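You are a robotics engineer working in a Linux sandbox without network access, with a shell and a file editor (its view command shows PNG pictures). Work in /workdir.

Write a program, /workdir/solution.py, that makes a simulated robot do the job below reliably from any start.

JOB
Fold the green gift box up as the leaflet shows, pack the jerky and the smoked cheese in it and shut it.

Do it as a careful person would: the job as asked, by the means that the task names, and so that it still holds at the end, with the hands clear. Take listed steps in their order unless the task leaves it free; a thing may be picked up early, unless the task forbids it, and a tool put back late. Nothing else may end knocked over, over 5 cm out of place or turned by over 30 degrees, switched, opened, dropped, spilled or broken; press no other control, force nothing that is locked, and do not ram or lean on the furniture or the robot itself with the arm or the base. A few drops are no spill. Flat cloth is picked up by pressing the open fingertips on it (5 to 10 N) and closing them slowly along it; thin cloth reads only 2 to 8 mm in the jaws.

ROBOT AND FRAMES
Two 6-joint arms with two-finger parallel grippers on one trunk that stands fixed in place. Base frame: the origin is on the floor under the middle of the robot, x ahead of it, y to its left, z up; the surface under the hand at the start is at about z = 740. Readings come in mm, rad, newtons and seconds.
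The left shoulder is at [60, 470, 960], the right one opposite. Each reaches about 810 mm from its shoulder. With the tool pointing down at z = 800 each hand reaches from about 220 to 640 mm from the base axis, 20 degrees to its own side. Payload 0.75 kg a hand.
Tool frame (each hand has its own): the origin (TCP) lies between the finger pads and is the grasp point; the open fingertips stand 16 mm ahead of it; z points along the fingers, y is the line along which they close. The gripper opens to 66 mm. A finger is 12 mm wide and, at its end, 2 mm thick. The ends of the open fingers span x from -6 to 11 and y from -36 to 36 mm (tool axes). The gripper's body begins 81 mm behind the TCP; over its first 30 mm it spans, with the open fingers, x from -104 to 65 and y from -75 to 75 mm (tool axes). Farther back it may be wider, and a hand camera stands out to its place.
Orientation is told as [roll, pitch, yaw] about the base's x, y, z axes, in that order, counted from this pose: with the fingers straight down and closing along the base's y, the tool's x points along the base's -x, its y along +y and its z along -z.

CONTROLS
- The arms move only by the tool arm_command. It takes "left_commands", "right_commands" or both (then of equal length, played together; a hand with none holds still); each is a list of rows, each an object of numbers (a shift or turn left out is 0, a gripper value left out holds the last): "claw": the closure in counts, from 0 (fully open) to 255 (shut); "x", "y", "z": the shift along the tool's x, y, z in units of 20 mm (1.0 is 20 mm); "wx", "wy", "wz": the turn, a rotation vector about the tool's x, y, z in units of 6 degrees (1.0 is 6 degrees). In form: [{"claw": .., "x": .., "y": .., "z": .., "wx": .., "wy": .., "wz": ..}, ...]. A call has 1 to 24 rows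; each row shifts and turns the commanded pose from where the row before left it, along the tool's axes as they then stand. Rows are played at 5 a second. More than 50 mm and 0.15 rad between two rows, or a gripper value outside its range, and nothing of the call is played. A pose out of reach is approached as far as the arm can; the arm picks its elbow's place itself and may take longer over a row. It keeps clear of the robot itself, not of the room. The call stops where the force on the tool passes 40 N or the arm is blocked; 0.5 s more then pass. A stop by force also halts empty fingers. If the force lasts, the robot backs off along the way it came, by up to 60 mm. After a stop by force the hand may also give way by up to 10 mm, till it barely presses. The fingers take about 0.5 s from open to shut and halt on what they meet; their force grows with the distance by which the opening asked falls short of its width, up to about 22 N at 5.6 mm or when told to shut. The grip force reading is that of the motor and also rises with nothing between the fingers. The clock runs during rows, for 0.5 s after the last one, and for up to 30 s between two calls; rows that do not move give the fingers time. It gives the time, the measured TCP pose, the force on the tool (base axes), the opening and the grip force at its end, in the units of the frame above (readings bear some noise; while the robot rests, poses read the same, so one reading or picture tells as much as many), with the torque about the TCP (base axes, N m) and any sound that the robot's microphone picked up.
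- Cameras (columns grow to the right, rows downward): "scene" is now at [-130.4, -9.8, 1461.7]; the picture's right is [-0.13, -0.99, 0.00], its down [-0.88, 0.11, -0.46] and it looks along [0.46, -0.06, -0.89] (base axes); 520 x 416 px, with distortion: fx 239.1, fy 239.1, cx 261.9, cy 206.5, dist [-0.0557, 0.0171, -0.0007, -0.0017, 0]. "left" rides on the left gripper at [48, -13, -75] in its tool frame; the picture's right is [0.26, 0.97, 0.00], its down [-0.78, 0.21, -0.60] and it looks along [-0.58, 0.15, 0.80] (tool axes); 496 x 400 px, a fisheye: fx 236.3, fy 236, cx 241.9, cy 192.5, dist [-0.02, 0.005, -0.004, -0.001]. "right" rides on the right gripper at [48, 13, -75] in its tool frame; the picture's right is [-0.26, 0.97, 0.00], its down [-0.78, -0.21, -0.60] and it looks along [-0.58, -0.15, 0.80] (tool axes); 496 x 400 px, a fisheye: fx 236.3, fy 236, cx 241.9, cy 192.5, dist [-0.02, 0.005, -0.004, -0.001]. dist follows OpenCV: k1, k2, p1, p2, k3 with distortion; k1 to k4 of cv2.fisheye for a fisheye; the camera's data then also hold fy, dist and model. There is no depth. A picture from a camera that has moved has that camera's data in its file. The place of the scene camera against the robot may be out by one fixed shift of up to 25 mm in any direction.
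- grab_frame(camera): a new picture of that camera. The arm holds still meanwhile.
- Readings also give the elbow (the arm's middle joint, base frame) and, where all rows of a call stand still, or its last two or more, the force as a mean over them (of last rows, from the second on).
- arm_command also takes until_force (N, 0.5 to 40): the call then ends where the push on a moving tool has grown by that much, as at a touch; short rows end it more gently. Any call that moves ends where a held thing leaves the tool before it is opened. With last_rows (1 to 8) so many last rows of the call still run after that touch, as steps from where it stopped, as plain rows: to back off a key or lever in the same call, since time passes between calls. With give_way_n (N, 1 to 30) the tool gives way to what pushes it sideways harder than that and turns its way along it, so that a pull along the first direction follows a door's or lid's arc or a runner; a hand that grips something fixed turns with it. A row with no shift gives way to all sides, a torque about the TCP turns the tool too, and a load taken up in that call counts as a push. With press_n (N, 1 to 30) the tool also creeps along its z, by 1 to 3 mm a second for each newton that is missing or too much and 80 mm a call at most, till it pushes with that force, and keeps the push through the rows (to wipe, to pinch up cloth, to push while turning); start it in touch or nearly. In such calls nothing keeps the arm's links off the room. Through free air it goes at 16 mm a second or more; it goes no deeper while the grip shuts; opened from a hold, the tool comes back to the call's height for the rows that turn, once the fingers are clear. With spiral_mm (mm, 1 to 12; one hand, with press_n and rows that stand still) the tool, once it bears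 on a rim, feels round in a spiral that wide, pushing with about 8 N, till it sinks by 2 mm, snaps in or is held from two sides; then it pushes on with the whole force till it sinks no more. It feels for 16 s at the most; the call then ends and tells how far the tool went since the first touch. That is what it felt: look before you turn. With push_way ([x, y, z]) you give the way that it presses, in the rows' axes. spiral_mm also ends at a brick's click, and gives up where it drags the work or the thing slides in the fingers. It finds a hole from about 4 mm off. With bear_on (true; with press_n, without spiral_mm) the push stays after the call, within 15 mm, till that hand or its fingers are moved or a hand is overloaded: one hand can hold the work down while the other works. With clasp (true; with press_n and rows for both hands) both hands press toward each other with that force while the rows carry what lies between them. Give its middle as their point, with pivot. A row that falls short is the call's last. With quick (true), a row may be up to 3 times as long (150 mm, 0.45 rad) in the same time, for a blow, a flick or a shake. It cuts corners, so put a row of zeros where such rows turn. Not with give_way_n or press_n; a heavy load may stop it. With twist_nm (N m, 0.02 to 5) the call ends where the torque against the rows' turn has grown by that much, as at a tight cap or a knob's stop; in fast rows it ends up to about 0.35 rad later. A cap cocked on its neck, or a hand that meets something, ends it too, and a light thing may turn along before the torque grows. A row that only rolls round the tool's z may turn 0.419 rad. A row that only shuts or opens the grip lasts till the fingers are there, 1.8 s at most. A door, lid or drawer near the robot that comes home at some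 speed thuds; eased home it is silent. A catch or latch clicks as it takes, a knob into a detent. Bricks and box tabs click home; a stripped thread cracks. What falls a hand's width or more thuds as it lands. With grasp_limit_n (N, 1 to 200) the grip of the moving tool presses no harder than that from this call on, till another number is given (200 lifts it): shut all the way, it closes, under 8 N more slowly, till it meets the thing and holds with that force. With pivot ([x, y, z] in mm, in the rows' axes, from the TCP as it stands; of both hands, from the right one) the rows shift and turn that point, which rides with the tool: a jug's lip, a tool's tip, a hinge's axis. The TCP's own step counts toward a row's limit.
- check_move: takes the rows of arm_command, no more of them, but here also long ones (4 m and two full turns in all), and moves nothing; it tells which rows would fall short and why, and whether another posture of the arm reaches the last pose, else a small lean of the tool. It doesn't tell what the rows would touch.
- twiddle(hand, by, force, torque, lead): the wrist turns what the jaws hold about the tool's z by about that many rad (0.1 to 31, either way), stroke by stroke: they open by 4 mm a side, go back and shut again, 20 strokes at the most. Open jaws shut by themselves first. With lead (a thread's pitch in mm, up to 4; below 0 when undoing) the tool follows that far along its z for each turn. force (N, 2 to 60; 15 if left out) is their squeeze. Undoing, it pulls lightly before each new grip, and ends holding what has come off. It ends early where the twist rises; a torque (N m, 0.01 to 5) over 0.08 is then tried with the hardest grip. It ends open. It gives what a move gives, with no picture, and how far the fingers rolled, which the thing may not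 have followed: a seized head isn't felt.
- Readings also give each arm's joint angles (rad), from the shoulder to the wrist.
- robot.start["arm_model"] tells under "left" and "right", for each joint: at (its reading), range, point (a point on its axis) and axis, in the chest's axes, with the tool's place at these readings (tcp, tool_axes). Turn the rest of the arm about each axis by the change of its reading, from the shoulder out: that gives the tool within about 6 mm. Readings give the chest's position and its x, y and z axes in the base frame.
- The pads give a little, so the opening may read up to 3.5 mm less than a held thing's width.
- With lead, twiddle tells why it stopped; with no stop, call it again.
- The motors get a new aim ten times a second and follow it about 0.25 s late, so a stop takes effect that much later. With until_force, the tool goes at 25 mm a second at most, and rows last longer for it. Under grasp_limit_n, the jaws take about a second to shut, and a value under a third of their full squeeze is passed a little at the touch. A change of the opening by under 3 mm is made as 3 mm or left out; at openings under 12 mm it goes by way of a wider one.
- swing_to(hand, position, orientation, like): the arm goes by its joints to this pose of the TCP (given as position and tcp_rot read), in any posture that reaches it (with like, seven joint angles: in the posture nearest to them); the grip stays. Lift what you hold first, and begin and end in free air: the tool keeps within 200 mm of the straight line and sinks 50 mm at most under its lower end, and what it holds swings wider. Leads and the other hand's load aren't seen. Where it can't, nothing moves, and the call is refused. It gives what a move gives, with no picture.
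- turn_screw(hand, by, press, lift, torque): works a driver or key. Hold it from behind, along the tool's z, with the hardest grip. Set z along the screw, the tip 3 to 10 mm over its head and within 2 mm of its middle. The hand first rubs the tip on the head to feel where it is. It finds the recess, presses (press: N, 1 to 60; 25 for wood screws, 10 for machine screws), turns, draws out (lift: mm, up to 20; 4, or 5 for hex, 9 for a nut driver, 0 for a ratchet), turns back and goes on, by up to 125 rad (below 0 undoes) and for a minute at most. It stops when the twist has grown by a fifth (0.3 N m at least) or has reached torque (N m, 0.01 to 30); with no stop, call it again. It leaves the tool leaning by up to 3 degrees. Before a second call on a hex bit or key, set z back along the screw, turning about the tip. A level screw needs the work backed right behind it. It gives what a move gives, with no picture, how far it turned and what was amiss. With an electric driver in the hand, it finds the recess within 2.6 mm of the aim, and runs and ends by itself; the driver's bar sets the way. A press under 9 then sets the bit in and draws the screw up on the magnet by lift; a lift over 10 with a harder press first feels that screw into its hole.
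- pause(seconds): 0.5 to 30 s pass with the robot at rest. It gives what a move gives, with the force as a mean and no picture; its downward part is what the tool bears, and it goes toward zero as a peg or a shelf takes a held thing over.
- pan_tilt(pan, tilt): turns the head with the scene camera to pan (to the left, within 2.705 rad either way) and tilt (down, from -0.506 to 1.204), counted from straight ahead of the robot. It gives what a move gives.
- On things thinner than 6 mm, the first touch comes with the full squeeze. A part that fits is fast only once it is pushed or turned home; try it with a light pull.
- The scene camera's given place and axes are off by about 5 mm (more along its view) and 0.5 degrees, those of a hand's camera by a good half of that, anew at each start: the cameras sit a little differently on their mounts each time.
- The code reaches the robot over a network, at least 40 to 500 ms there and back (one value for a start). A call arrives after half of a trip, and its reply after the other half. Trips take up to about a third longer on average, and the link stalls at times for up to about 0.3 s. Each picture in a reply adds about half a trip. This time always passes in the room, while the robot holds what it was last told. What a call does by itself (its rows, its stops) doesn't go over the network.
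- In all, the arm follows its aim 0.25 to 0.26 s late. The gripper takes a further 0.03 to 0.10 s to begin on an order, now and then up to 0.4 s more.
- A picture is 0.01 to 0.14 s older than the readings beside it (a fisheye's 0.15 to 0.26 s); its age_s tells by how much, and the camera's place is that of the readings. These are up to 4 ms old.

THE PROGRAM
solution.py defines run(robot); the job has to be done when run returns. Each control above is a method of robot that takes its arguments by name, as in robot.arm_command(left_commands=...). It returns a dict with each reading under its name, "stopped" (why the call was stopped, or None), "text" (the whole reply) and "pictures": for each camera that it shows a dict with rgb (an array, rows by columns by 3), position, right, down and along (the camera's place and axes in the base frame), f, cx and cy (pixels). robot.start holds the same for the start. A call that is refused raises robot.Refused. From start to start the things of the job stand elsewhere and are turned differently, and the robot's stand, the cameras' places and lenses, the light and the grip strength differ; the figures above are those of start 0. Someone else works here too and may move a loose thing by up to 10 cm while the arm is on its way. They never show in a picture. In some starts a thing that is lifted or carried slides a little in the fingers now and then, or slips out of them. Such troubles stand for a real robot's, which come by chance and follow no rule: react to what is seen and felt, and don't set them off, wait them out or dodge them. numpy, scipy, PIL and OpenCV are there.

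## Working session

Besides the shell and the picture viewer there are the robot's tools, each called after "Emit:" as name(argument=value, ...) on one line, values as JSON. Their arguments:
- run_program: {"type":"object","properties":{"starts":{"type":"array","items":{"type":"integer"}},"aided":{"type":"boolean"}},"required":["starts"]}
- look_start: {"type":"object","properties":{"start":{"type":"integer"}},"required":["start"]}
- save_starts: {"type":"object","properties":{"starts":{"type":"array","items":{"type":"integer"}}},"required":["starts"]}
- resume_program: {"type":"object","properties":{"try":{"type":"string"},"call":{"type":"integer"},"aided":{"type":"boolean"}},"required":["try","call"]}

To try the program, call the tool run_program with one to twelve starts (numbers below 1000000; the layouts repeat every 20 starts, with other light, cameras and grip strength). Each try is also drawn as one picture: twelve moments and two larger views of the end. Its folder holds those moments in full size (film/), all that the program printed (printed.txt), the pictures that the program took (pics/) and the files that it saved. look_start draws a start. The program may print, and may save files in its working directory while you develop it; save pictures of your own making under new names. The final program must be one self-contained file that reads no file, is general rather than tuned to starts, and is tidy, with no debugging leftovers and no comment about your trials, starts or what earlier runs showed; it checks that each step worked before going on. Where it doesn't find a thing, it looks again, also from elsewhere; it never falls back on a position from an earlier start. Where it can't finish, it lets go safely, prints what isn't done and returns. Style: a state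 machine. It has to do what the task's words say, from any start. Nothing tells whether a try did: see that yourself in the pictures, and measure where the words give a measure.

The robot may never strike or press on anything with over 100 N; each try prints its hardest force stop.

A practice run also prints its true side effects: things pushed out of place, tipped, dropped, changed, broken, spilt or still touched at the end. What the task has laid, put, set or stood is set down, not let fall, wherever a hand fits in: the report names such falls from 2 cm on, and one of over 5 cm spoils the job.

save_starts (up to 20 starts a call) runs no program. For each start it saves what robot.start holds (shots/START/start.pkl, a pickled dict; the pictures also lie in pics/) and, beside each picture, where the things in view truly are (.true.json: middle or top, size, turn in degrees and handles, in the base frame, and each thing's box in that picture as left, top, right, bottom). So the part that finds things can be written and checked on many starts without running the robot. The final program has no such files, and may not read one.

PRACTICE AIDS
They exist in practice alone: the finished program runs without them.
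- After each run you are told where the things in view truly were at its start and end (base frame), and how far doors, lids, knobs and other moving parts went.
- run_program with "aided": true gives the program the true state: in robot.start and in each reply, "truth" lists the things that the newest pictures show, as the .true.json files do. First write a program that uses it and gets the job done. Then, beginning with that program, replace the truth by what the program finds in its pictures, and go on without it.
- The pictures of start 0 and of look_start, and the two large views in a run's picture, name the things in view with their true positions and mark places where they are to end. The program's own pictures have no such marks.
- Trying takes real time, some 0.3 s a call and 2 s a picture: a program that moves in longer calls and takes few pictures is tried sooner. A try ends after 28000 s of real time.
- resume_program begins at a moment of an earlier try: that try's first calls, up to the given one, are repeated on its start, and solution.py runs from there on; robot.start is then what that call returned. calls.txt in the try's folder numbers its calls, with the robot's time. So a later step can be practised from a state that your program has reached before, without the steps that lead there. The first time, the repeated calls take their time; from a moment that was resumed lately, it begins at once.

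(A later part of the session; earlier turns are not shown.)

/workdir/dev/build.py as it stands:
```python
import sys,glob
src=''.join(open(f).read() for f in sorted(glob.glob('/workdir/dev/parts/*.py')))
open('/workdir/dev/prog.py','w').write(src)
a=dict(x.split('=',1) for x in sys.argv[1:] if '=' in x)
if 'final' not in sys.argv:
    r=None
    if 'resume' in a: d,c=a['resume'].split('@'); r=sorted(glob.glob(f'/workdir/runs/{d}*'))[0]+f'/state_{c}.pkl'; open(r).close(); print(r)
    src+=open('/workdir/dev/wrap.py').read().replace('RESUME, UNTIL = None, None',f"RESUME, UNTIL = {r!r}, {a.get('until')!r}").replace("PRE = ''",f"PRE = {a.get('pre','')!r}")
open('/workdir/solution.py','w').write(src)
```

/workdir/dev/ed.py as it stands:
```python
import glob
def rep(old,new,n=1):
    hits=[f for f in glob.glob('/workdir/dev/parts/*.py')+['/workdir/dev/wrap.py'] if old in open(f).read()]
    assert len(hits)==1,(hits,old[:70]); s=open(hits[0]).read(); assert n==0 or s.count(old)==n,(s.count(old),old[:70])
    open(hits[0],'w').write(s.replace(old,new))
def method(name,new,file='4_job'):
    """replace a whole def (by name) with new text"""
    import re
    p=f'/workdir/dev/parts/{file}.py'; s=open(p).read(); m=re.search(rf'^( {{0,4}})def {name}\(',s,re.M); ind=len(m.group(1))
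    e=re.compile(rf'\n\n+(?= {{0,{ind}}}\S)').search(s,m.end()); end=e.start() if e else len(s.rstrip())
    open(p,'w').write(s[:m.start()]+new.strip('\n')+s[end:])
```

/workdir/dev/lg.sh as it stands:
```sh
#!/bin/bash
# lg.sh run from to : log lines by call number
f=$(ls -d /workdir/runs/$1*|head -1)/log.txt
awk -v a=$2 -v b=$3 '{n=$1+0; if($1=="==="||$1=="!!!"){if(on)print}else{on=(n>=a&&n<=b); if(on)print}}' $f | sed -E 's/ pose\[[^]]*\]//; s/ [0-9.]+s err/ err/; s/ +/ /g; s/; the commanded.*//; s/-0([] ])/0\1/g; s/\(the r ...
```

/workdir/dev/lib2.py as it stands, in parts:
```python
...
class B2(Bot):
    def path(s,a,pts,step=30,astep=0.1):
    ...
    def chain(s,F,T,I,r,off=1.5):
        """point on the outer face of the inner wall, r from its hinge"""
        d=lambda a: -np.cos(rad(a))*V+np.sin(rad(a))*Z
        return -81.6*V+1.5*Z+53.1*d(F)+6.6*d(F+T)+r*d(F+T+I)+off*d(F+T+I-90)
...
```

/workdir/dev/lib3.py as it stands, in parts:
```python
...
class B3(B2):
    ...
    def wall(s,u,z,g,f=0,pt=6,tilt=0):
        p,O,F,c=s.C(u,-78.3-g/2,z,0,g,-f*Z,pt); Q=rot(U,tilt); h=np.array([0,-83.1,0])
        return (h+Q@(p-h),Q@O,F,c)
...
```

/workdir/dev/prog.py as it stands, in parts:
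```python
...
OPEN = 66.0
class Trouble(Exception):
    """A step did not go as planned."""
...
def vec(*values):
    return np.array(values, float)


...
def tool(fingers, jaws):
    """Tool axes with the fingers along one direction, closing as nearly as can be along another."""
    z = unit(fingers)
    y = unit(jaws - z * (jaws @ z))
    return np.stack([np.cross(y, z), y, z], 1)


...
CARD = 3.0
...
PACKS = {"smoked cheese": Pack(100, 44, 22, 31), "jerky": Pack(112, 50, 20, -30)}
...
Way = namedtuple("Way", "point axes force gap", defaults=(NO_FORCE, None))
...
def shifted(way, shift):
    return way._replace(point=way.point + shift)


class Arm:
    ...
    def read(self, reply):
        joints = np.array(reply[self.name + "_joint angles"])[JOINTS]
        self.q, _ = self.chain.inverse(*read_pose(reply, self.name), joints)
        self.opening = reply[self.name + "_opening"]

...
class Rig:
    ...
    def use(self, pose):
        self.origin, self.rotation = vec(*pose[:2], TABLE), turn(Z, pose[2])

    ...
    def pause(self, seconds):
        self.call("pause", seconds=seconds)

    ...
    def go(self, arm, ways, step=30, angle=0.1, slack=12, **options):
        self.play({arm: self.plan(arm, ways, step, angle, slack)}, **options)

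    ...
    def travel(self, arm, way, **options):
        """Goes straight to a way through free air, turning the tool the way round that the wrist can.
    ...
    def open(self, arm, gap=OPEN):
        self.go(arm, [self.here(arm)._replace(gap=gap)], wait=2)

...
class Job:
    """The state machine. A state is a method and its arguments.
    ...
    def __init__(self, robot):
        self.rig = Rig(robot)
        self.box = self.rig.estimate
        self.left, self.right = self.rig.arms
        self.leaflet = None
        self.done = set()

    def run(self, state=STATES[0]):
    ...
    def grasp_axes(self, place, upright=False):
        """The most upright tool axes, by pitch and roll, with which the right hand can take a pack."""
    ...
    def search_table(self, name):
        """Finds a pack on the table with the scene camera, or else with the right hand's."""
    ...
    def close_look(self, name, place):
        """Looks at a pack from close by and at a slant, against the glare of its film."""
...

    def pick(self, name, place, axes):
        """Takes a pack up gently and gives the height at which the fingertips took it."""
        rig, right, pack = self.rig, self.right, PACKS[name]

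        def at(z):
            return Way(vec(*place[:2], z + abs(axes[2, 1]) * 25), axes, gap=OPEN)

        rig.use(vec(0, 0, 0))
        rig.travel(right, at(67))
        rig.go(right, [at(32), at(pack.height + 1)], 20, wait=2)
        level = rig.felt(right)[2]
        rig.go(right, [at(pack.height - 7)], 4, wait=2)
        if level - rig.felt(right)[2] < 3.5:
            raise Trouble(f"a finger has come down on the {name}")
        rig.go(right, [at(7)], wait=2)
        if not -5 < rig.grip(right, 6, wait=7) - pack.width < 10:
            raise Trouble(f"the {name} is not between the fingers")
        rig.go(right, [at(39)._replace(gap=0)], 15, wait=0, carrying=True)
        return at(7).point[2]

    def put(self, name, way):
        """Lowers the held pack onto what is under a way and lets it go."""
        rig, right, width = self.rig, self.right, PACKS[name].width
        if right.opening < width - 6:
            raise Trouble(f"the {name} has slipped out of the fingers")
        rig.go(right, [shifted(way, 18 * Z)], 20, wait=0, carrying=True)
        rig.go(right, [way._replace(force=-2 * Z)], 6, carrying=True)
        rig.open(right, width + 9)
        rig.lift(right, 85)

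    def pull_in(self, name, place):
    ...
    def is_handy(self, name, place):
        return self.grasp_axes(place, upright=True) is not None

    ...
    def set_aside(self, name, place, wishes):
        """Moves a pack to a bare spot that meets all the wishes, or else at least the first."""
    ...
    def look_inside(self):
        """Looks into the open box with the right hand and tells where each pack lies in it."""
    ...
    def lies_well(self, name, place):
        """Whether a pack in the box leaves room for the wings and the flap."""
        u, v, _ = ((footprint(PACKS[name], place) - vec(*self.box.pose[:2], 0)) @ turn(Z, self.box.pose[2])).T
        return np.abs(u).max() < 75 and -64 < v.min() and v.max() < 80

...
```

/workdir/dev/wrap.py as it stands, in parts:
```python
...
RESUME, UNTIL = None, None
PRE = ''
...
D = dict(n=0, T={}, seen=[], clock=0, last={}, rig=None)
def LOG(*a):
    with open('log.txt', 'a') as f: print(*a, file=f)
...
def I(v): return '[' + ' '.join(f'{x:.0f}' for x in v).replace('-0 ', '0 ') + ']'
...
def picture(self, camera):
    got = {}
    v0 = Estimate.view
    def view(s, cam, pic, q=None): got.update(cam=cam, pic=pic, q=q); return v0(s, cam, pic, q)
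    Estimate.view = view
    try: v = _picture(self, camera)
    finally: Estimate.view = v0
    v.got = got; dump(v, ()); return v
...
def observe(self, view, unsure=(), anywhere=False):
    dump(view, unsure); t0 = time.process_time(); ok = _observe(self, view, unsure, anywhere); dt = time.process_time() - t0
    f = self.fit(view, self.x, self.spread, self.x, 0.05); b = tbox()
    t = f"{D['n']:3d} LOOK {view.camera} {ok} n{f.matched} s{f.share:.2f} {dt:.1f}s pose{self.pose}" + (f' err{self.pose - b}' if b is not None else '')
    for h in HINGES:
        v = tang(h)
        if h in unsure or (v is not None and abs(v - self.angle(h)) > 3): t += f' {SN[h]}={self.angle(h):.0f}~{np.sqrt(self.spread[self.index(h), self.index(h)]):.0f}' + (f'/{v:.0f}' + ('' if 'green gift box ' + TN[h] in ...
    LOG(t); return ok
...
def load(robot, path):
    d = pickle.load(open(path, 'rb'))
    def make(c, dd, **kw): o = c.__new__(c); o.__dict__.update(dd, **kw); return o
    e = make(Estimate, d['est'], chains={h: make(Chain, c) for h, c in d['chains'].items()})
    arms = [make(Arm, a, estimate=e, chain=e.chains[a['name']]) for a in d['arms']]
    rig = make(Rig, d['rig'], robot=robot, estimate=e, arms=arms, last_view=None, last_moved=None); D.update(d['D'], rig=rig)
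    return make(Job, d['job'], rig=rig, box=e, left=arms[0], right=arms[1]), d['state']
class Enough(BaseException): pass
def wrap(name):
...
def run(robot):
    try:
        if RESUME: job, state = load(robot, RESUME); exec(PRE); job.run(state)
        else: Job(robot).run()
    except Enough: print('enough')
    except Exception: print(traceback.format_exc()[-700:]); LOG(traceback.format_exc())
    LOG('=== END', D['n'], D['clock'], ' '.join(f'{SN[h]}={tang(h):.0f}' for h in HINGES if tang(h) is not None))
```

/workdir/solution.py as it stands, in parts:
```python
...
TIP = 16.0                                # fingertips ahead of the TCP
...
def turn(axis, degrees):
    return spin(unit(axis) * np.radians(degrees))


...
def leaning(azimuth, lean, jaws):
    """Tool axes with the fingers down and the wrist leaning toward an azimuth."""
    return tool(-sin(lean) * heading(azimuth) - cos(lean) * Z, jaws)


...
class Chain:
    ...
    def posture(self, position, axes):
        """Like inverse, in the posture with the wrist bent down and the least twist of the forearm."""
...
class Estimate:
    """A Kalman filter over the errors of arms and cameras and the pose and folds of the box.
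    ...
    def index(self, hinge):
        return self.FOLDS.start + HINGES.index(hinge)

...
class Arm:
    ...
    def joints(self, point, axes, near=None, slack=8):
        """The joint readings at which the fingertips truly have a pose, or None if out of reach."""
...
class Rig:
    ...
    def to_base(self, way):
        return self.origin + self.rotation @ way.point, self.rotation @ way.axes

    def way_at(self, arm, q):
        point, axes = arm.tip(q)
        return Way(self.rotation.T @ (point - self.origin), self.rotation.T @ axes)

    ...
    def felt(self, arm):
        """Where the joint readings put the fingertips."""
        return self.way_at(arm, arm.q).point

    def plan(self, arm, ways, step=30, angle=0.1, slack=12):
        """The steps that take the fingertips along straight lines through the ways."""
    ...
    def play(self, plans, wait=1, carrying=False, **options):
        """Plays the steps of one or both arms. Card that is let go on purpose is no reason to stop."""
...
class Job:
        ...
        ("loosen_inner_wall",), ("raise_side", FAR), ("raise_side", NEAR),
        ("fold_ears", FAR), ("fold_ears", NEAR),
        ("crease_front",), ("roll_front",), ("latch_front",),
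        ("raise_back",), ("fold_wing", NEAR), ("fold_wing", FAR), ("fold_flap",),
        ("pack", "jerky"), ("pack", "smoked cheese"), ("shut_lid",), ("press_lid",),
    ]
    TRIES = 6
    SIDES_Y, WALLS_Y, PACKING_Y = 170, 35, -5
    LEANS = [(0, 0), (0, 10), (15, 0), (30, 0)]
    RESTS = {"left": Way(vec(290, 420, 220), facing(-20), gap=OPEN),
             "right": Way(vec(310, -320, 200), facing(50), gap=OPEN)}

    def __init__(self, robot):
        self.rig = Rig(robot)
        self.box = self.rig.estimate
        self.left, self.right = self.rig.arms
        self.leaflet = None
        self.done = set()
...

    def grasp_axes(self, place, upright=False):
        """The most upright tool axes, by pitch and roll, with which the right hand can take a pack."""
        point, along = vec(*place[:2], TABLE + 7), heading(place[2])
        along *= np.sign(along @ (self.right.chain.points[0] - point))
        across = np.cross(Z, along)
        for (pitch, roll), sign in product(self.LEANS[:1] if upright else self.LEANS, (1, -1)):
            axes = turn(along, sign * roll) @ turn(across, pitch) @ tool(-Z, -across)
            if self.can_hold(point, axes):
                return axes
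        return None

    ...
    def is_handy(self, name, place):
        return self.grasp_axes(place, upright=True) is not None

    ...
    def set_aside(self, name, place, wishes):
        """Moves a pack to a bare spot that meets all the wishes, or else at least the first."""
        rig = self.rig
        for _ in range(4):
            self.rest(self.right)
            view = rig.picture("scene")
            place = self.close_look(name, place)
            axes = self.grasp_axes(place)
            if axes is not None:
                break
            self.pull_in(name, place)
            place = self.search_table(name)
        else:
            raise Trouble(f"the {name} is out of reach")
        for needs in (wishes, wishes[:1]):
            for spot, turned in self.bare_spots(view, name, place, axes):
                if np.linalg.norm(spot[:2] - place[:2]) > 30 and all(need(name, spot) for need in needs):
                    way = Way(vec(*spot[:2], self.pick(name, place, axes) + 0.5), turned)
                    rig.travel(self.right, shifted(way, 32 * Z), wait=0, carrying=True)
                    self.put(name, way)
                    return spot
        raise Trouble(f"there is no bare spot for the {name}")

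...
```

```bash
cd /workdir; cp /tmp/solution_A.py dev/solution_A.py; grep -n -i "left the tool\|stopp" runs/073_start87/calls.txt | tail -5 | cut -c1-200; sed -n '540,562p' runs/073_start87/calls.txt | cut -c1-160; ls runs/073_start87/pics | tail -12; sed -n 1,30p dev/clear.py | cut -c1-220
```

```text
540 986.2 s arm_command
541 987.4 s arm_command
542 988.8 s arm_command
543 989.9 s pause
544 990.0 s grab_frame
545 992.1 s arm_command
546 993.7 s arm_command
547 995.1 s arm_command
548 996.3 s arm_command
549 1000.1 s arm_command
550 1001.3 s arm_command
551 1001.4 s grab_frame
552 1002.9 s arm_command
553 1006.5 s arm_command
554 1007.7 s arm_command
555 1009.3 s arm_command
556 1010.1 s swing_to
557 1012.6 s arm_command
558 1013.8 s arm_command
559 1014.6 s swing_to
560 1015.4 s arm_command
561 1017.5 s arm_command
562 1018.6 s pause
598_right.json
598_right.png
605_scene.json
605_scene.png
617_right.json
617_right.png
620_left.json
620_left.png
654_right.json
654_right.png
670_right.json
670_right.png
import numpy as np
def hand_pts(op):
    P=[(x,y,z) for x in np.linspace(-104,65,8) for y in np.linspace(-75,75,7) for z in (-97,-127,-160) if not(x<-60 and abs(y)>51)]
    for s in(1,-1):
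        for z,t,x0,x1 in((0,2,-5,6),(-20,11,-7,12),(-45,23,-10,25),(-71,35,-15,45),(-97,35,-15,50)):
            P+=[(x,s*(op/2+y),z) for x in(x0,x1) for y in(0,t)]
    return np.array(P,float)
def dist(Q,p,R,op):
    q=(Q-p)@R
    def box(lo,hi): return np.linalg.norm(np.maximum(np.maximum(np.array(lo)-q,q-np.array(hi)),0),axis=1).min()
    return min(box([-60,-75,-170],[65,75,-97]),box([-104,-51,-170],[65,51,-97]),box([-15,-op/2-35,-97],[48,op/2+35,-60]),box([-9,-op/2-20,-60],[25,op/2+20,-25]),box([-6,-op/2-6,-25],[10,op/2+6,0]))
def clear(A,B):
    PA=hand_pts(A[2])@A[1].T+A[0]; PB=hand_pts(B[2])@B[1].T+B[0]
    return min(dist(PA,*B),dist(PB,*A)),PA,PB
```

```bash
cd /workdir/dev; python3 - <<'E'
from ed import *
rep('''    def pick(self, name, place, axes):
''','''    def pick(self, name, place, axes, gap=OPEN):
''')
rep("abs(axes[2, 1]) * 25), axes, gap=OPEN)","abs(axes[2, 1]) * 25), axes, gap=gap)")
rep('''        rig.go(right, [at(39)._replace(gap=0)], 15, wait=0, carrying=True)
''','''        self.not_set_down.add(name)
        rig.go(right, [at(39)._replace(gap=0)], 15, wait=0, carrying=True)
''')
rep('''        rig.open(right, width + 9)
''','''        rig.open(right, width + 9)
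        self.not_set_down.discard(name)
''')
rep('''        self.done = set()
''','''        self.done, self.not_set_down = set(), set()
''')
method('pack','''
    def carry_over_wall(self, way):
        """Brings the held pack to above a way in the box. It stays low but for the short way over the front wall."""
        rig, right = self.rig, self.right
        here = rig.here(right)
        u, v, z = here.point
        before_wall = Way(vec(way.point[0], -165, z), way.axes)
        if v > -165:
            rig.go(right, [Way(vec(u, -165, z), here.axes)], wait=0, carrying=True)
        rig.travel(right, before_wall, carrying=True)
        rig.go(right, [shifted(before_wall, 40 * Z), shifted(way, 68 * Z), shifted(way, 32 * Z)], 44,
               wait=0, carrying=True)

    def pack(self, name):
        """Lays a pack in its half of the box. One that has fallen in is taken up again and set down."""
        rig, right, pack = self.rig, self.right, PACKS[name]
        place = self.look_inside().get(name)
        inside = place is not None
        if not inside:
            place = self.close_look(name, self.search_table(name))
            if not self.is_handy(name, place):
                place = self.close_look(name, self.set_aside(name, place, [self.is_handy]))
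        elif name not in self.not_set_down and self.lies_well(name, place):
            return
        axes = self.grasp_axes(place, upright=True)
        if axes is None:
            raise Trouble(f"the {name} is out of reach")
        self.not_set_down.discard(name)
        height = self.pick(name, place, axes, pack.width + 10 if inside else OPEN)
        self.box.observe(rig.picture("scene"))
        rig.use(self.box.pose)
        way = Way(vec(pack.slot, 6, height + 0.5 + (0 if inside else CARD)), tool(-Z, -U))
        if inside:
            rig.travel(right, shifted(way, 32 * Z), carrying=True)
        else:
            self.carry_over_wall(way)
        self.put(name, way)
        place = self.look_inside().get(name)
        if place is None or not self.lies_well(name, place):
            raise Trouble(f"the {name} does not lie as it should in the box")
''')
s=open('wrap.py').read()
s=s.replace('''class Enough(''','''DROPS = {}
_cow = Job.carry_over_wall
def cow(self, way):
    name = 'jerky' if way.point[0] < 0 else 'smoked cheese'
    if not DROPS.get(name): return _cow(self, way)
    v = DROPS[name].pop(0); rig, right = self.rig, self.right
    here = rig.here(right); u, v0, z = here.point
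    b = Way(vec(way.point[0], -165, z), way.axes)
    if v0 > -165: rig.go(right, [Way(vec(u, -165, z), here.axes)], wait=0, carrying=True)
    rig.travel(right, b, carrying=True)
    rig.go(right, [shifted(b, 40 * Z), Way(vec(way.point[0], v, z + 40), way.axes)], 44, wait=0, carrying=True)
    rig.open(right, right.opening + 6); rig.pause(1); rig.picture('scene'); rig.picture('right'); t = D['T'][name]
    LOG(f"{D['n']} DROP {name} at {v}:", I(rig.rotation.T @ (vec(*t['centre']) - rig.origin)), t['yaw'], t.get('tilt'))
    print('drop', name, v, I(rig.rotation.T @ (vec(*t['centre']) - rig.origin)), t.get('tilt'))
    raise Trouble('test drop')
Job.carry_over_wall = cow
class Enough(''')
s=s.replace("if RESUME: job, state = load(robot, RESUME); exec(PRE); job.run(state)","if RESUME: job, state = load(robot, RESUME); job.__dict__.setdefault('not_set_down', set()); exec(PRE); job.run(state)")
s=s.replace("else: Job(robot).run()","else: job = Job(robot); exec(PRE); job.run()")
open('wrap.py','w').write(s)
E
cd ..; for r in 61 63 65; do grep "=== pack" runs/071_start$r/log.txt | head -1; done; python3 dev/build.py resume=071_start60@507 until=shut_lid pre="DROPS['jerky']=[-5]"
```

```text
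=== pack ('smoked cheese',) call 456 t=991
=== pack ('smoked cheese',) call 538 t=1033
=== pack ('smoked cheese',) call 475 t=1113
/workdir/runs/071_start60/state_507.pkl
```

Emit:
resume_program(try="071_start60", call=507, aided=true)

```text
start 60: the program ran to its end; ended at 1192 s after 70 calls; force stops 0; side effects: jerky pack was dropped, not set down; jerky was let fall 6 cm into its place; picture: runs/074_start60/film.png
truly, at the start (base frame, mm): green gift box middle [338.0, 16.0, 741.0], turned 1.0 degrees; jerky middle [381.0, -315.0, 750.0], turned 174.0 degrees; green gift box inside top [338.0, 17.0, 743.0], turned 1.0 degrees; smoked cheese middle [466.0, -228.0, 751.0], turned 161.0 degrees; green gift box inner wall middle [340.0, -152.0, 741.0], turned to -0.0 degrees (shut 90.0, open 0.0); breaker points middle [333.0, -513.0, 748.0], turned -90.0 degrees; condenser middle [408.0, -513.0, 748.0], turned -90.0 degrees; green gift box wall top middle [340.0, -122.0, 741.0], turned to -0.0 degrees (shut 90.0, open 0.0); green gift box left side middle [224.0, 14.0, 741.0], turned to -0.0 degrees (shut 90.0, open 0.0); green gift box front wall middle [339.0, -93.0, 741.0], turned to -0.0 degrees (shut 90.0, open 0.0); green gift box back wall middle [336.0, 124.0, 741.0], turned to -0.0 degrees (shut 90.0, open 0.0); green gift box left back ear middle [223.0, 122.0, 741.0], turned to 0.0 degrees (shut 90.0, open 0.0); green gift box left front ear middle [226.0, -93.0, 741.0], turned to -0.0 degrees (shut 90.0, open 0.0); green gift box right side middle [451.0, 17.0, 741.0], turned to -0.0 degrees (shut 90.0, open 0.0); green gift box right front ear middle [452.0, -90.0, 741.0], turned to -0.0 degrees (shut 90.0, open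 0.0); green gift box right back ear middle [449.0, 125.0, 741.0], turned to 0.0 degrees (shut 90.0, open 0.0)
truly, at the end (base frame, mm): green gift box middle [336.0, -9.0, 741.0], turned 0.0 degrees; jerky middle [309.0, -9.0, 753.0], turned -89.0 degrees; green gift box inside top [336.0, -7.0, 743.0], turned 0.0 degrees; smoked cheese middle [371.0, -2.0, 754.0], turned -90.0 degrees; green gift box wall top middle [336.0, -87.0, 795.0], turned to 85.9 degrees (shut 90.0, open 0.0); green gift box front wall middle [336.0, -90.0, 768.0], turned to 89.5 degrees (shut 90.0, open 0.0); green gift box inner wall middle [336.0, -83.0, 769.0], turned to 93.3 degrees (shut 90.0, open 0.0); green gift box left front ear middle [278.0, -87.0, 768.0], turned to 89.6 degrees (shut 90.0, open 0.0); green gift box right side middle [423.0, -9.0, 768.0], turned to 89.1 degrees (shut 90.0, open 0.0); green gift box left side middle [249.0, -8.0, 768.0], turned to 89.1 degrees (shut 90.0, open 0.0); green gift box lid flap middle [336.0, 251.0, 863.0], turned to 68.2 degrees (shut 90.0, open 0.0); green gift box right back ear middle [394.0, 70.0, 768.0], turned to 90.0 degrees (shut 90.0, open 0.0); green gift box left back ear middle [279.0, 70.0, 768.0], turned to 90.0 degrees (shut 90.0, open 0.0); green gift box back wall middle [336.0, 96.0, 755.0], turned to 29.6 degrees (shut 90.0, open 0.0); green gift box left lid wing middle [253.0, 180.0, 824.0], turned to 87.5 degrees (shut 90.0, open 0.0); green gift box lid middle [336.0, 186.0, 805.0], turned to -0.8 degrees (shut 90.0, open 0.0)
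truly, parts that move: green gift box inner wall turns from 90 (shut) to 0 (open) degrees: -0 at the start, -0 to 93.3 on the way, 93.3 at the end; green gift box wall top turns from 90 (shut) to 0 (open) degrees: -0 at the start, -0 to 85.9 on the way, 85.9 at the end; green gift box left side turns from 90 (shut) to 0 (open) degrees: -0 at the start, -0 to 89.1 on the way, 89.1 at the end; green gift box front wall turns from 90 (shut) to 0 (open) degrees: -0 at the start, -0 to 89.5 on the way, 89.5 at the end; green gift box back wall turns from 90 (shut) to 0 (open) degrees: -0 at the start, -0 to 29.6 on the way, 29.6 at the end; green gift box left back ear turns from 90 (shut) to 0 (open) degrees: 0 at the start, 0 to 90 on the way, 90 at the end; green gift box left front ear turns from 90 (shut) to 0 (open) degrees: -0 at the start, -0 to 89.6 on the way, 89.6 at the end; green gift box right side turns from 90 (shut) to 0 (open) degrees: -0 at the start, -0 to 89.1 on the way, 89.1 at the end
@ 520 pack: the jerky is not between the fingers
drop jerky -5 [-33 -8 13] 0
@ 549 pack: test drop
enough
```

```bash
cd /workdir; dev/lg.sh 074_start60 513 522 160; dev/lg.sh 074_start60 540 580 160
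```

```text
513 close_look:1612 r[326 -344 76] e[-1 0 1] F[0 1 3] o66 box[336 -9 1 0 0]
515 PACK right jerky 0.83 [ 388. -312. 174.] err[7. 3.] 0
516 pick:1633 r[386 -313 67] e[-2 -1 0] F[-7 -4 1] o66 box[336 -9 1 0 0]
517 pick:1634 r[387 -312 22] e[-1 0 1] F[2 0 4] o66 box[336 -9 1 0 0]
518 pick:1636 r[385 -312 12] e[-3 0 -1] F[-1 0 2] o66 box[336 -9 1 0 0]
519 pick:1639 r[386 -312 7] e[-2 0 0] F[-1 0 3] o66 box[336 -9 1 0 0]
520 pick:1640 r[385 -313 6] e[-3 -1 -1] F[-1 -2 2] o0 box[336 -9 1 0 0]
!!! TROUBLE the jerky is not between the fingers
521 draw_back:953 r[387 -311 37] e[-1 1 0] F[0 0 -5] o0 box[336 -9 1 0 0]
522 draw_back:954 r[386 -311 107] e[-2 1 0] F[-1 -1 -5] o0 box[336 -9 1 0 0]
540 pick:1639 r[314 -333 7] e[-2 -1 0] F[0 0 4] o66 box[336 -9 1 0 0]
541 pick:1640 r[313 -332 7] e[-3 0 0] F[1 1 4] o50 box[336 -9 1 0 0]
542 pick:1643 r[313 -332 37] e[-3 0 -2] F[-1 -1 -6] o50 box[336 -9 1 0 0]
543 LOOK scene True n344 s0.90 err[5.4 4.8 0.2] Lid=3~1/-1 Fl=57~1/68 RBe=96~2/90?
544 cow:2017 r[-31 -166 37] e[-1 -1 -2] F[-5 -7 1] o50 box[-5 -5 1 0 0]
545 cow:2018 r[-32 -5 75] e[-2 0 -4] F[-6 -12 0] o50 box[-5 -5 1 0 0]
546 cow:2019 r[-31 -3 77] e[-1 2 -2] F[-6 -12 1] o56 box[-5 -5 1 0 0]
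549 DROP jerky at -5: [-33 -8 13] -89.0 0
!!! TROUBLE test drop
550 draw_back:957 r[-31 -2 76] e[-1 3 -3] F[-1 -3 2] o66 box[-5 -5 1 0 0]
551 draw_back:959 r[-32 -4 137] e[-2 1 -2] F[0 -1 -6] o66 box[-5 -5 1 0 0]
552 let_go:944 box[-5 -5 1 0 0]
553 rest:967 r[310 -318 199] e[0 2 -1] F[6 5 1] o66 box[336 -9 1 0 0]
554 draw_back:957 l[-52 426 219] e[-2 1 -1] F[1 -1 0] o66 box[-5 -5 1 0 0]
555 let_go:944 box[-5 -5 1 0 0]
556 rest:967 l[289 420 219] e[-1 0 -1] F[1 0 4] o66 box[336 -9 1 0 0]
=== pack ('jerky',) call 556 t=1158
557 look:974 r[-3 -116 130] e[-3 -1 0] F[-6 -10 -1] o66 box[-5 -5 1 0 0]
559 LOOK right True n193 s0.91 err[5. 5.4 0.3] B=28~1/30 Lid=3~1/-1 Fl=57~1/68 RBe=96~2/90 LBe=93~3/90
559 PACK right smoked cheese 0.80 [377. 8.4 90. ] err[ 7. 11.4] 0
559 PACK right jerky 0.73 [311. -1.6 90. ] err[ 3. 10.4] -1
560 pick:1633 r[310 -2 65] e[-1 0 -2] F[-7 -12 1] o59 box[336 -9 1 0 0]
561 pick:1634 r[309 -1 20] e[-2 1 -1] F[0 2 5] o59 box[336 -9 1 0 0]
562 pick:1636 r[309 -1 12] e[-2 0 -1] F[1 2 3] o59 box[336 -9 1 0 0]
563 pick:1639 r[309 -2 6] e[-2 0 -1] F[-1 0 2] o59 box[336 -9 1 0 0]
564 pick:1640 r[309 -2 5] e[-2 -1 -2] F[0 1 4] o50 box[336 -9 1 0 0]
565 pick:1643 r[309 -3 36] e[-2 -1 -3] F[-1 0 -6] o50 box[336 -9 1 0 0]
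566 LOOK scene True n271 s0.90 err[5.8 5. 0.4] Lid=3~1/-1 Fl=57~1/68 RBe=96~2/90 LBe=93~3/90
567 pack:1783 r[-31 5 39] e[-1 -1 -1] F[-7 -13 0] o50 box[-6 -5 1 0 0]
568 put:1651 r[-32 5 22] e[-2 -1 -3] F[2 2 0] o50 box[-6 -5 1 0 0]
569 put:1652 r[-32 6 9] e[-2 0 1] F[-3 -6 9] o50 box[-6 -5 1 0 0]
570 put:1653 r[-33 4 4] e[-3 -2 -4] F[-6 -11 4] o59 box[-6 -5 1 0 0]
571 put:1655 r[-31 7 91] e[-1 1 -2] F[0 1 -4] o59 box[-6 -5 1 0 0]
572 look:974 r[2 -117 130] e[2 -2 0] F[7 10 -1] o66 box[-6 -5 1 0 0]
574 LOOK right True n190 s0.90 err[4.8 5.2 0.3] B=27~1/30 Lid=3~1/-1 Fl=57~1/68 RBe=96~2/90 LBe=93~3/90
574 PACK right smoked cheese 0.81 [376.8 8.2 90. ] err[ 5.8 10.2] 0
574 PACK right jerky 0.78 [312.8 0.2 90. ] err[3.8 9.2] -1
=== pack ('smoked cheese',) call 574 t=1186
575 look:974 r[2 -117 131] e[2 -2 1] F[6 6 -3] o66 box[-5 -5 1 0 0]
577 LOOK right True n189 s0.90 err[4.9 5.6 0.3] B=27~1/30 Lid=3~1/-1 Fl=57~1/68 RBe=96~2/90 LBe=94~3/90
577 PACK right smoked cheese 0.81 [376.9 8.6 90. ] err[ 5.9 10.6] 0
577 PACK right jerky 0.77 [312.9 0.6 90. ] err[3.9 9.6] -1
=== shut_lid () call 577 t=1191
=== END 577 1191.2 F=90 T=86 I=93 B=30 Lid=-1 Fl=68 Rs=89 Rw=83 RFe=90 RBe=90 Ls=89 Lw=88 LFe=90 LBe=90
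```

```bash
cd /workdir; cat > /tmp/reach.py <<'E'
import sys,pickle,glob
sys.path.insert(0,'/workdir')
import solution as S
from solution import *
for f in ['071_start60/state_507','071_start63/state_538','071_start65/state_475']:
    job,_=load(None,f'/workdir/runs/{f}.pkl'); rig=job.rig; r=job.right
    for x in (330,375):
        rig.use(vec(x,3,0))
        for u in (-30,31):
            out=[]
            for s,th in ((-70,20),(-45,20),(0,0),(45,-20),(70,-20),(70,-25)):
                T=turn(U,th); w=Way(vec(u,-78.5,67)+T@vec(0,s,7),T@tool(-Z,-U))
                p,a=rig.to_base(w); e=job.box.x[Estimate.ARMS['right']]
                q,miss=r.chain.posture(p-e[12:]-TIP*a[:,2],a)
                out.append(f"{miss:.0f}/{q[2]:.2f},{q[3]:.2f},{q[4]:.2f}")
            print(f[:11],x,u,*out)
print(r.chain.limits)
E
python3 /tmp/reach.py; grep -l "TROUBLE.*left the tool\|TROUBLE.*slipped out of the fingers" runs/0[5-7]*/log.txt | while read f; do grep -B1 "TROUBLE.*left the tool\|TROUBLE the \(jerky\|smoked\).*slipped" $f | grep -v TROUBLE | cut -c1-90 | sed "s|^|$f |"; done
```

```text
071_start60 330 -30 0/2.11,0.53,0.49 0/2.03,0.46,0.52 0/1.58,-0.00,1.02 0/0.90,-0.15,1.60 0/0.67,-0.14,1.70 14/0.40,-0.18,1.90
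071_start60 330 31 0/1.92,0.48,0.60 0/1.85,0.44,0.63 0/1.39,-0.00,1.10 0/0.55,-0.18,1.76 53/0.23,-0.18,1.89 62/0.20,-0.22,1.93
071_start60 375 -30 0/1.97,0.49,0.57 0/1.90,0.45,0.60 0/1.44,-0.00,1.08 0/0.67,-0.17,1.70 40/0.27,-0.17,1.88 64/0.23,-0.21,1.94
071_start60 375 31 0/1.76,0.45,0.69 0/1.69,0.42,0.72 0/1.21,-0.00,1.18 49/0.22,-0.20,1.88 48/0.07,-0.20,1.90 48/0.03,-0.25,1.97
071_start63 330 -30 0/2.12,0.53,0.48 0/2.04,0.47,0.52 0/1.59,-0.00,1.01 0/0.94,-0.15,1.58 0/0.71,-0.14,1.68 0/0.48,-0.18,1.85
071_start63 330 31 0/1.93,0.49,0.60 0/1.86,0.44,0.63 0/1.41,-0.00,1.09 0/0.60,-0.18,1.73 50/0.24,-0.18,1.89 67/0.22,-0.22,1.92
071_start63 375 -30 0/1.98,0.50,0.57 0/1.91,0.45,0.60 0/1.46,-0.00,1.07 0/0.72,-0.17,1.68 25/0.32,-0.17,1.86 63/0.24,-0.21,1.94
071_start63 375 31 0/1.77,0.45,0.68 0/1.70,0.42,0.72 0/1.23,-0.00,1.18 48/0.22,-0.21,1.88 52/0.13,-0.20,1.87 51/0.03,-0.25,1.98
071_start65 330 -30 0/2.11,0.51,0.50 0/2.03,0.45,0.53 0/1.57,-0.00,1.03 0/0.90,-0.14,1.61 0/0.66,-0.14,1.71 12/0.39,-0.18,1.91
071_start65 330 31 0/1.92,0.47,0.61 0/1.85,0.43,0.64 0/1.39,-0.00,1.11 0/0.54,-0.18,1.77 49/0.22,-0.18,1.90 53/0.16,-0.22,1.96
071_start65 375 -30 0/1.97,0.48,0.58 0/1.90,0.44,0.61 0/1.44,-0.00,1.09 0/0.67,-0.17,1.71 38/0.26,-0.17,1.90 61/0.22,-0.21,1.95
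071_start65 375 31 0/1.76,0.44,0.70 0/1.69,0.41,0.73 0/1.21,-0.00,1.20 45/0.21,-0.20,1.89 41/0.03,-0.20,1.94 43/0.03,-0.25,1.97
[[-3.1  3.1]
 [-1.8  1.2]
 [ 0.   3.1]
 [-3.1  3.1]
 [-1.8  2.2]
 [-3.1  3.1]]
runs/053_start22/log.txt 103 pick:1569 r[327 -175 40] e[-1 -1 1] F[-3 -2 -0] o34 box[380 157 2 2 0] stopped in row 
runs/053_start23/log.txt 122 put:1577 r[315 -325 24] e[0 0 -1] F[2 1 -2] o33 box[320 156 2 -2 0] stopped in row 1 (
runs/053_start35/log.txt 104 set_aside:1611 r[510 -192 41] e[0 -2 -2] F[0 -1 -0] o16 box[385 173 2 6 0] stopped in 
runs/054_start23/log.txt 523 pick:1585 r[317 -339 40] e[1 3 1] F[0 1 1] o30 box[325 -3 1 0 0] stopped in row 3 (rig
runs/054_start23/log.txt --
runs/054_start23/log.txt 544 pack:1675 r[-14 -177 39] e[-2 -2 -0] F[4 3 -2] o31 box[-6 -5 1 0 0] stopped in row 5 (
runs/054_start23/log.txt --
runs/054_start23/log.txt 565 pack:1675 r[-6 -274 39] e[-1 -99 -0] F[2 1 -0] o22 box[-6 -5 1 0 0] stopped in row 2 (
runs/054_start33/log.txt 498 pack:1677 r[83 -99 75] e[52 -105 -3] F[-2 -1 -1] o20 box[-8 3 1 0 0] stopped in row 5 
runs/057_start39/log.txt 657 pick:1610 r[635 -45 44] e[-1 1 0] F[-2 -2 0] o21 box[363 0 1 0 0] stopped in row 3 (ri
runs/057_start39/log.txt --
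runs/057_start39/log.txt 679 pick:1610 r[636 -47 45] e[2 -1 0] F[3 1 -0] o23 box[363 0 1 0 0] stopped in row 3 (rig
runs/057_start39/log.txt --
runs/057_start39/log.txt 754 pick:1610 r[656 -71 45] e[2 -1 1] F[4 3 -1] o32 box[363 0 1 0 0] stopped in row 3 (rig
runs/065_start50/log.txt 735 pack:1722 r[3 -290 43] e[3 -115 4] F[0 0 0] o1 box[-2 2 1 0 0] stopped in row 1 (right
runs/065_start52/log.txt 103 set_aside:1675 r[367 -166 42] e[-53 99 3] F[-1 -1 0] o17 box[388 167 2 6 0] stopped in
runs/065_start55/log.txt 103 pick:1608 r[528 -78 45] e[0 2 2] F[1 1 1] o28 box[376 175 2 9 0] stopped in row 3 (rig
runs/065_start55/log.txt --
runs/065_start55/log.txt 122 pick:1608 r[530 -76 45] e[0 2 1] F[-2 -2 -0] o28 box[376 175 2 9 0] stopped in row 3 (
```

```bash
cd /workdir/dev; python3 - <<'E'
from ed import *
rep('''        self.not_set_down.add(name)
''','')
rep('''        rig.open(right, width + 9)
        self.not_set_down.discard(name)
''','''        rig.open(right, width + 9)
''')
rep('self.done, self.not_set_down = set(), set()','self.done = set()')
rep("job.__dict__.setdefault('not_set_down', set()); ",'')
rep('''    LEANS = [(0, 0), (0, 10), (15, 0), (30, 0)]
''','''    ANY_LEANS, PACKING_LEANS = [(0, 0), (0, 10), (15, 0), (30, 0)], [(15, 0), (8, 0), (0, 0)]
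''')
rep('''    def grasp_axes(self, place, upright=False):
        """The most upright tool axes, by pitch and roll, with which the right hand can take a pack."""
''','''    def grasp_axes(self, place, leans):
        """The tool axes for the first of the leans, as pitch and roll, at which the right hand can take a pack."""
''')
rep("product(self.LEANS[:1] if upright else self.LEANS, (1, -1))","product(leans, (1, -1))")
rep("return self.grasp_axes(place, upright=True) is not None","return self.grasp_axes(place, self.PACKING_LEANS) is not None")
rep("            axes = self.grasp_axes(place)\n","            axes = self.grasp_axes(place, self.ANY_LEANS)\n")
method('carry_over_wall','''
    def carry_over_wall(self, way, pitch):
        """See-saws the held pack over the front wall, so that it is never far above what lies under it."""
        rig, right, here = self.rig, self.right, self.rig.here(self.right)
        (u, v, z), slot, dip = here.point, way.point[0], min(20, pitch + 12)

        def on_wall(along, tilt):
            return Way(vec(slot, -78.5, 68) + turn(U, tilt) @ vec(0, along, 7), turn(U, tilt) @ way.axes)

        if v > -165:
            rig.go(right, [Way(vec(u, -165, z), here.axes)], wait=0, carrying=True)
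        rig.travel(right, Way(vec(slot, -165, z), way.axes), carrying=True)
        rig.go(right, [on_wall(-70, 20), on_wall(-40, 20), on_wall(-20, 8), on_wall(20, -8), on_wall(40, -dip),
                       on_wall(70, -dip), shifted(way, 25 * Z)], 32, angle=0.13, wait=0, carrying=True)
''')
method('pack','''
    def pack(self, name):
        """Lays a pack in its half of the box, from the table or from where it has fallen in."""
        rig, right, pack = self.rig, self.right, PACKS[name]
        place = self.look_inside().get(name)
        inside = place is not None
        if not inside:
            place = self.close_look(name, self.search_table(name))
            if not self.is_handy(name, place):
                place = self.close_look(name, self.set_aside(name, place, [self.is_handy]))
        elif self.lies_well(name, place):
            return
        axes = self.grasp_axes(place, self.PACKING_LEANS[::-1] if inside else self.PACKING_LEANS)
        if axes is None:
            raise Trouble(f"the {name} is out of reach")
        height = self.pick(name, place, axes, pack.width + 10 if inside else OPEN)
        pitch = np.degrees(np.arcsin(np.linalg.norm(axes[:2, 2])))
        self.box.observe(rig.picture("scene"))
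        rig.use(self.box.pose)
        way = Way(vec(pack.slot, 6, height + 0.5 + (0 if inside else CARD)), leaning(-90, pitch, -U))
        if inside:
            rig.travel(right, shifted(way, 32 * Z), carrying=True)
        else:
            self.carry_over_wall(way, pitch)
        self.put(name, way)
        place = self.look_inside().get(name)
        if place is None or not self.lies_well(name, place):
            raise Trouble(f"the {name} does not lie as it should in the box")
''')
s=open('wrap.py').read()
a=s.index('DROPS = {}'); b=s.index('class Enough(')
s=s[:a]+'''DROPS = {}
_cow = Job.carry_over_wall
def cow(self, way, pitch):
    name = 'jerky' if way.point[0] < 0 else 'smoked cheese'
    if not DROPS.get(name): return _cow(self, way, pitch)
    n = DROPS[name].pop(0); rig, right = self.rig, self.right; play = rig.play; k = [0]
    def cut(plans, **o):
        st = plans[right]; ps = [rig.way_at(right, q[0]).point for q in st]
        if ps[-1][1] < -50 or max(p[2] for p in ps) < 65: return play(plans, **o)
        i = int(np.argmin([abs(p[1] - n) for p in ps])); play({right: st[:i + 1]}, **o); p = rig.felt(right)
        rig.picture('right'); t = D['T'][name]; c0 = rig.rotation.T @ (vec(*t['centre']) - rig.origin)
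        rig.open(right, right.opening + 8); rig.pause(1); rig.picture('scene'); rig.picture('right'); t = D['T'][name]
        m = f"DROP {name} hand {I(p)} held {I(c0)} -> {I(rig.rotation.T @ (vec(*t['centre']) - rig.origin))} yaw {t['yaw']} tilt {t.get('tilt')}"
        LOG(D['n'], m); print(m); raise Trouble('test drop')
    rig.play = cut
    try: _cow(self, way, pitch)
    finally: del rig.play
Job.carry_over_wall = cow
'''+s[b:]
open('wrap.py','w').write(s)
E
cd ..; python3 dev/build.py; cat > /tmp/reach.py <<'E'
import sys,pickle,glob
sys.path.insert(0,'/workdir')
import solution as S
from solution import *
job,_=load(None,f'/workdir/runs/071_start60/state_507.pkl'); rig=job.rig; r=job.right
for x,y in ((325,-15),(375,7)):
    rig.use(vec(x,y,0))
    for u in (-30,31):
      for pitch in (15,8,0):
        dip=min(20,pitch+12); ax=leaning(-90,pitch,-U)
        def on(s,t): return Way(vec(u,-78.5,68)+turn(U,t)@vec(0,s,7),turn(U,t)@ax)
        r.aim=r.joints(*rig.to_base(Way(vec(u,-165,39),ax)))
        try:
            st=rig.plan(r,[on(-70,20),on(-40,20),on(-20,8),on(20,-8),on(40,-dip),on(70,-dip),Way(vec(u,6,35),ax)],32,0.13)
            q=np.array([s[0] for s in st]); print(x,u,pitch,len(st),'min elbow %.2f min bend %.2f max roll %.2f max step %.2f'%(q[:,2].min(),q[:,4].min(),abs(q[:,3]).max(),abs(np.diff(q,axis=0)).max()))
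        except Trouble as t: print(x,u,pitch,t)
for yaw in (0,45,90,135):
    print('yaw',yaw)
    for x in range(640,259,-40):
        row=''
        for y in range(-60,-401,-40):
            a=job.grasp_axes(vec(x,y,yaw),job.PACKING_LEANS); up=job.grasp_axes(vec(x,y,yaw),[(0,0)])
            row+=' --' if a is None else ' %2.0f'%np.degrees(np.arcsin(np.linalg.norm(a[:2,2])))
            row+='*' if a is not None and up is None else ' '
        print(x,row)
E
python3 /tmp/reach.py
```

```text
325 -30 15 15 min elbow 1.27 min bend 0.42 max roll 1.34 max step 0.44
325 -30 8 15 min elbow 1.11 min bend 0.43 max roll 0.97 max step 0.39
325 -30 0 13 min elbow 1.09 min bend 0.46 max roll 0.54 max step 0.26
325 31 15 15 min elbow 1.05 min bend 0.53 max roll 1.12 max step 0.34
325 31 8 15 min elbow 0.85 min bend 0.53 max roll 0.82 max step 0.30
325 31 0 13 min elbow 0.83 min bend 0.57 max roll 0.48 max step 0.22
375 -30 15 15 min elbow 0.94 min bend 0.50 max roll 1.14 max step 0.36
375 -30 8 15 min elbow 0.70 min bend 0.51 max roll 0.81 max step 0.31
375 -30 0 13 min elbow 0.67 min bend 0.56 max roll 0.46 max step 0.28
375 31 15 15 min elbow 0.52 min bend 0.62 max roll 0.96 max step 0.31
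375 31 8 the right hand cannot reach [406.  -3. 791.]
375 31 0 the right hand cannot reach [406.  -2. 800.]
yaw 0
640  --  --  --  --  --  15* 15* 15* 15*
600  --  --  --  15* 15* 15* 15  15  15 
560  --  --  15* 15* 15  15  15  15  15 
520  --  15* 15  15  15  15  15  15  15 
480  15* 15  15  15  15  15  15   8   8 
440  15  15  15  15  15  15   8   8   8 
400  15  15  15  15  15   8   8   0   0 
360  15  15  15  15   8   8   0   0   0 
320  15  15  15  15   8   0   0   0  -- 
280   8   8   8   8   0   0   0  --  -- 
yaw 45
640  --  --  --  --  --  15* 15* 15* 15*
600  --  --  --  15* 15* 15* 15  15  15 
560  --  15* 15* 15* 15  15  15  15  15 
520  15* 15* 15  15  15  15  15  15  15 
480  15* 15  15  15  15  15  15  15  15 
440  15  15  15  15   8   8   8   8   8 
400  15  15  15   8   8   8   8   0   0 
360  15  15   8   8   8   0   0   0   0 
320  15   8   8   8   0   0   0   0  -- 
280  --  --  --  --  --  --  --  --  -- 
yaw 90
640  --  --  --  --  --  --  --  --  -- 
600  --  --  --  --  15* 15* 15  15  15 
560  --  --  15* 15* 15  15  15  15  15 
520  --  15* 15  15  15  15  15  15  15 
480  15* 15  15  15  15  15  15  15  15 
440  15  15  15  15  15  15  15  15  15 
400  15  15  15  15  15  15  15  15  15 
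360  15  15  15  15  15  15  15  15  15 
320  15  15  15   8   8   8   0   0  -- 
280  15  15   8   8   0   0   0  --  -- 
yaw 135
640  --  --  --  --  --  --  --  15* 15*
600  --  --  --  --  --  15* 15  15  15 
560  --  --  --  15* 15  15  15  15  15 
520  --  --  15  15  15  15  15  15  15 
480  --  15  15  15  15  15  15  15  15 
440  15  15  15  15  15  15  15  15  15 
400  15  15  15  15  15  15  15  15  15 
360  15  15  15  15  15  15  15  15   0 
320  15* 15* 15* 15* 15  15  15  15  -- 
280  15* 15* 15* 15* 15* --  --  --  -- 
```

```bash
cd /workdir/dev; python3 - <<'E'
from ed import *
method('carry_over_wall','''
    def carry_over_wall(self, way):
        """See-saws the held pack over the front wall, so that it is never far above what lies under it."""
        rig, right, here = self.rig, self.right, self.rig.here(self.right)
        (u, v, z), slot = here.point, way.point[0]

        def on_wall(along, tilt):
            return Way(vec(slot, -78.5, 68) + turn(U, tilt) @ vec(0, along, 7), turn(U, tilt) @ way.axes)

        dip = next((dip for dip in range(20, 0, -3) if right.joints(*rig.to_base(on_wall(78, -dip))) is not None), 0)
        around = [Way(vec(u, -165, z), here.axes)] if v > -165 else []
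        rig.go(right, around + [Way(vec(slot, -165, z), way.axes)], 40, 0.13, np.inf, carrying=True)
        rig.go(right, [on_wall(-70, 20), on_wall(-40, 20), on_wall(-20, 8), on_wall(20, -0.4 * dip), on_wall(40, -dip),
                       on_wall(70, -dip), shifted(way, 25 * Z)], 32, 0.142, np.inf, wait=0, carrying=True)
''')
rep("self.carry_over_wall(way, pitch)","self.carry_over_wall(way)")
rep("def cow(self, way, pitch)","def cow(self, way)")
rep("_cow(self, way, pitch)","_cow(self, way)",2)
E
cd ..; awk 'length>120{print FILENAME": "FNR": "length}' dev/parts/*.py; sed -i 's/dip=min(20,pitch+12); ax=leaning(-90,pitch,-U)/ax=leaning(-90,pitch,-U)/; s/^        r.aim=r.joints/        dip=next((d for d in range(20,0,-3) if r.joints(*rig.to_base(on(78,-d))) is not None),0); print("dip",dip,end=" ")\n        r.aim=r.joints/' /tmp/reach.py; python3 dev/build.py; python3 /tmp/reach.py | head -12; for r in 61 62 63 65 66 70 71 73 74 77 78; do echo $r $(grep -A3 "=== pack" runs/071_start$r/log.txt | head -3 | cut -c1-75); done
```

```text
dip 20 325 -30 15 15 min elbow 1.27 min bend 0.42 max roll 1.34 max step 0.44
dip 20 325 -30 8 15 min elbow 1.11 min bend 0.43 max roll 0.97 max step 0.39
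dip 20 325 -30 0 15 min elbow 0.89 min bend 0.46 max roll 0.54 max step 0.26
dip 20 325 31 15 15 min elbow 1.05 min bend 0.53 max roll 1.12 max step 0.34
dip 20 325 31 8 15 min elbow 0.85 min bend 0.53 max roll 0.82 max step 0.30
dip 17 325 31 0 15 min elbow 0.66 min bend 0.57 max roll 0.48 max step 0.27
dip 20 375 -30 15 15 min elbow 0.94 min bend 0.50 max roll 1.14 max step 0.36
dip 20 375 -30 8 15 min elbow 0.70 min bend 0.51 max roll 0.81 max step 0.31
dip 14 375 -30 0 13 min elbow 0.57 min bend 0.56 max roll 0.46 max step 0.31
dip 20 375 31 15 15 min elbow 0.52 min bend 0.62 max roll 0.96 max step 0.31
dip 11 375 31 8 13 min elbow 0.59 min bend 0.63 max roll 0.70 max step 0.29
dip 2 375 31 0 13 min elbow 0.58 min bend 0.68 max roll 0.42 max step 0.28
61 === pack ('smoked cheese',) call 456 t=991 457 look:973 r[-2 -115 129] e[-2 0 -1] F[3 6 -4] o66 box[-2 1 1 0 0] 459 LOOK right True n221 s0.94 1.4s pose[355. -0. 0.3] err[1. 4. 0.3
62 === pack ('smoked cheese',) call 460 t=918 461 look:973 r[0 -117 128] e[0 -2 -2] F[4 6 -3] o66 box[-5 -2 1 0 0] 463 LOOK right True n168 s0.94 1.2s pose[368.7 -3.3 0.6] err[5.7 3.7 0.6
63 === pack ('smoked cheese',) call 538 t=1033 539 look:973 r[2 -115 130] e[2 0 -0] F[1 3 -4] o66 box[-5 -1 1 -1 0] 541 LOOK right True n219 s0.93 1.3s pose[331.8 0.1 0.1] err[4.8 6.1 1.1
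65 === pack ('smoked cheese',) call 475 t=1113 476 look:973 r[2 -114 130] e[2 1 0] F[0 2 -5] o66 box[3 4 1 1 0] 478 LOOK right True n220 s0.93 1.3s pose[369.2 -2.1 0.7] err[-1.8 -1.1 -
66 === pack ('smoked cheese',) call 484 t=1091 485 look:973 r[1 -114 130] e[1 1 -0] F[1 1 -5] o66 box[-4 0 1 0 0] 487 LOOK right True n184 s0.94 1.3s pose[368.9 -5.5 0.3] err[ 4.9 -0.5
70 === pack ('smoked cheese',) call 490 t=954 491 look:973 r[1 -113 130] e[1 2 -0] F[2 4 -4] o66 box[-2 -1 1 0 0] 493 LOOK right True n235 s0.96 1.3s pose[371. -5.6 0.5] err[5. 0.4 0.5
71 === pack ('smoked cheese',) call 497 t=957 498 look:973 r[-1 -117 128] e[-1 -2 -2] F[4 7 -3] o66 box[-2 5 1 -1 0] 500 LOOK right True n226 s0.99 1.4s pose[370.6 -1.2 -0.5] err[ 4.6 -1.2
73 === pack ('smoked cheese',) call 454 t=896 455 look:973 r[1 -114 131] e[1 1 1] F[-2 -1 -6] o66 box[-7 7 1 1 0] 457 LOOK right True n217 s0.93 1.2s pose[368. 0.7 0.5] err[ 7. -1.3 -
74 === pack ('smoked cheese',) call 487 t=1011 488 look:973 r[-1 -115 129] e[-1 0 -1] F[6 8 -2] o66 box[-13 8 1 1 0] 490 LOOK right True n221 s0.92 1.3s pose[364.1 2. 0.8] err[ 9.1 -1. -
77 === pack ('smoked cheese',) call 484 t=1088 485 look:973 r[-1 -114 129] e[-1 1 -1] F[2 3 -5] o66 box[-12 6 1 0 0] 487 LOOK right True n204 s0.96 1.4s pose[363.8 3. 0.1] err[7.8 2. 0.1
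78 === pack ('smoked cheese',) call 453 t=992 454 look:973 r[1 -115 129] e[1 0 -1] F[7 9 -3] o66 box[6 2 1 0 0] 456 LOOK right True n221 s0.94 1.1s pose[369.8 -1. 0.7] err[-4.2 2.
```

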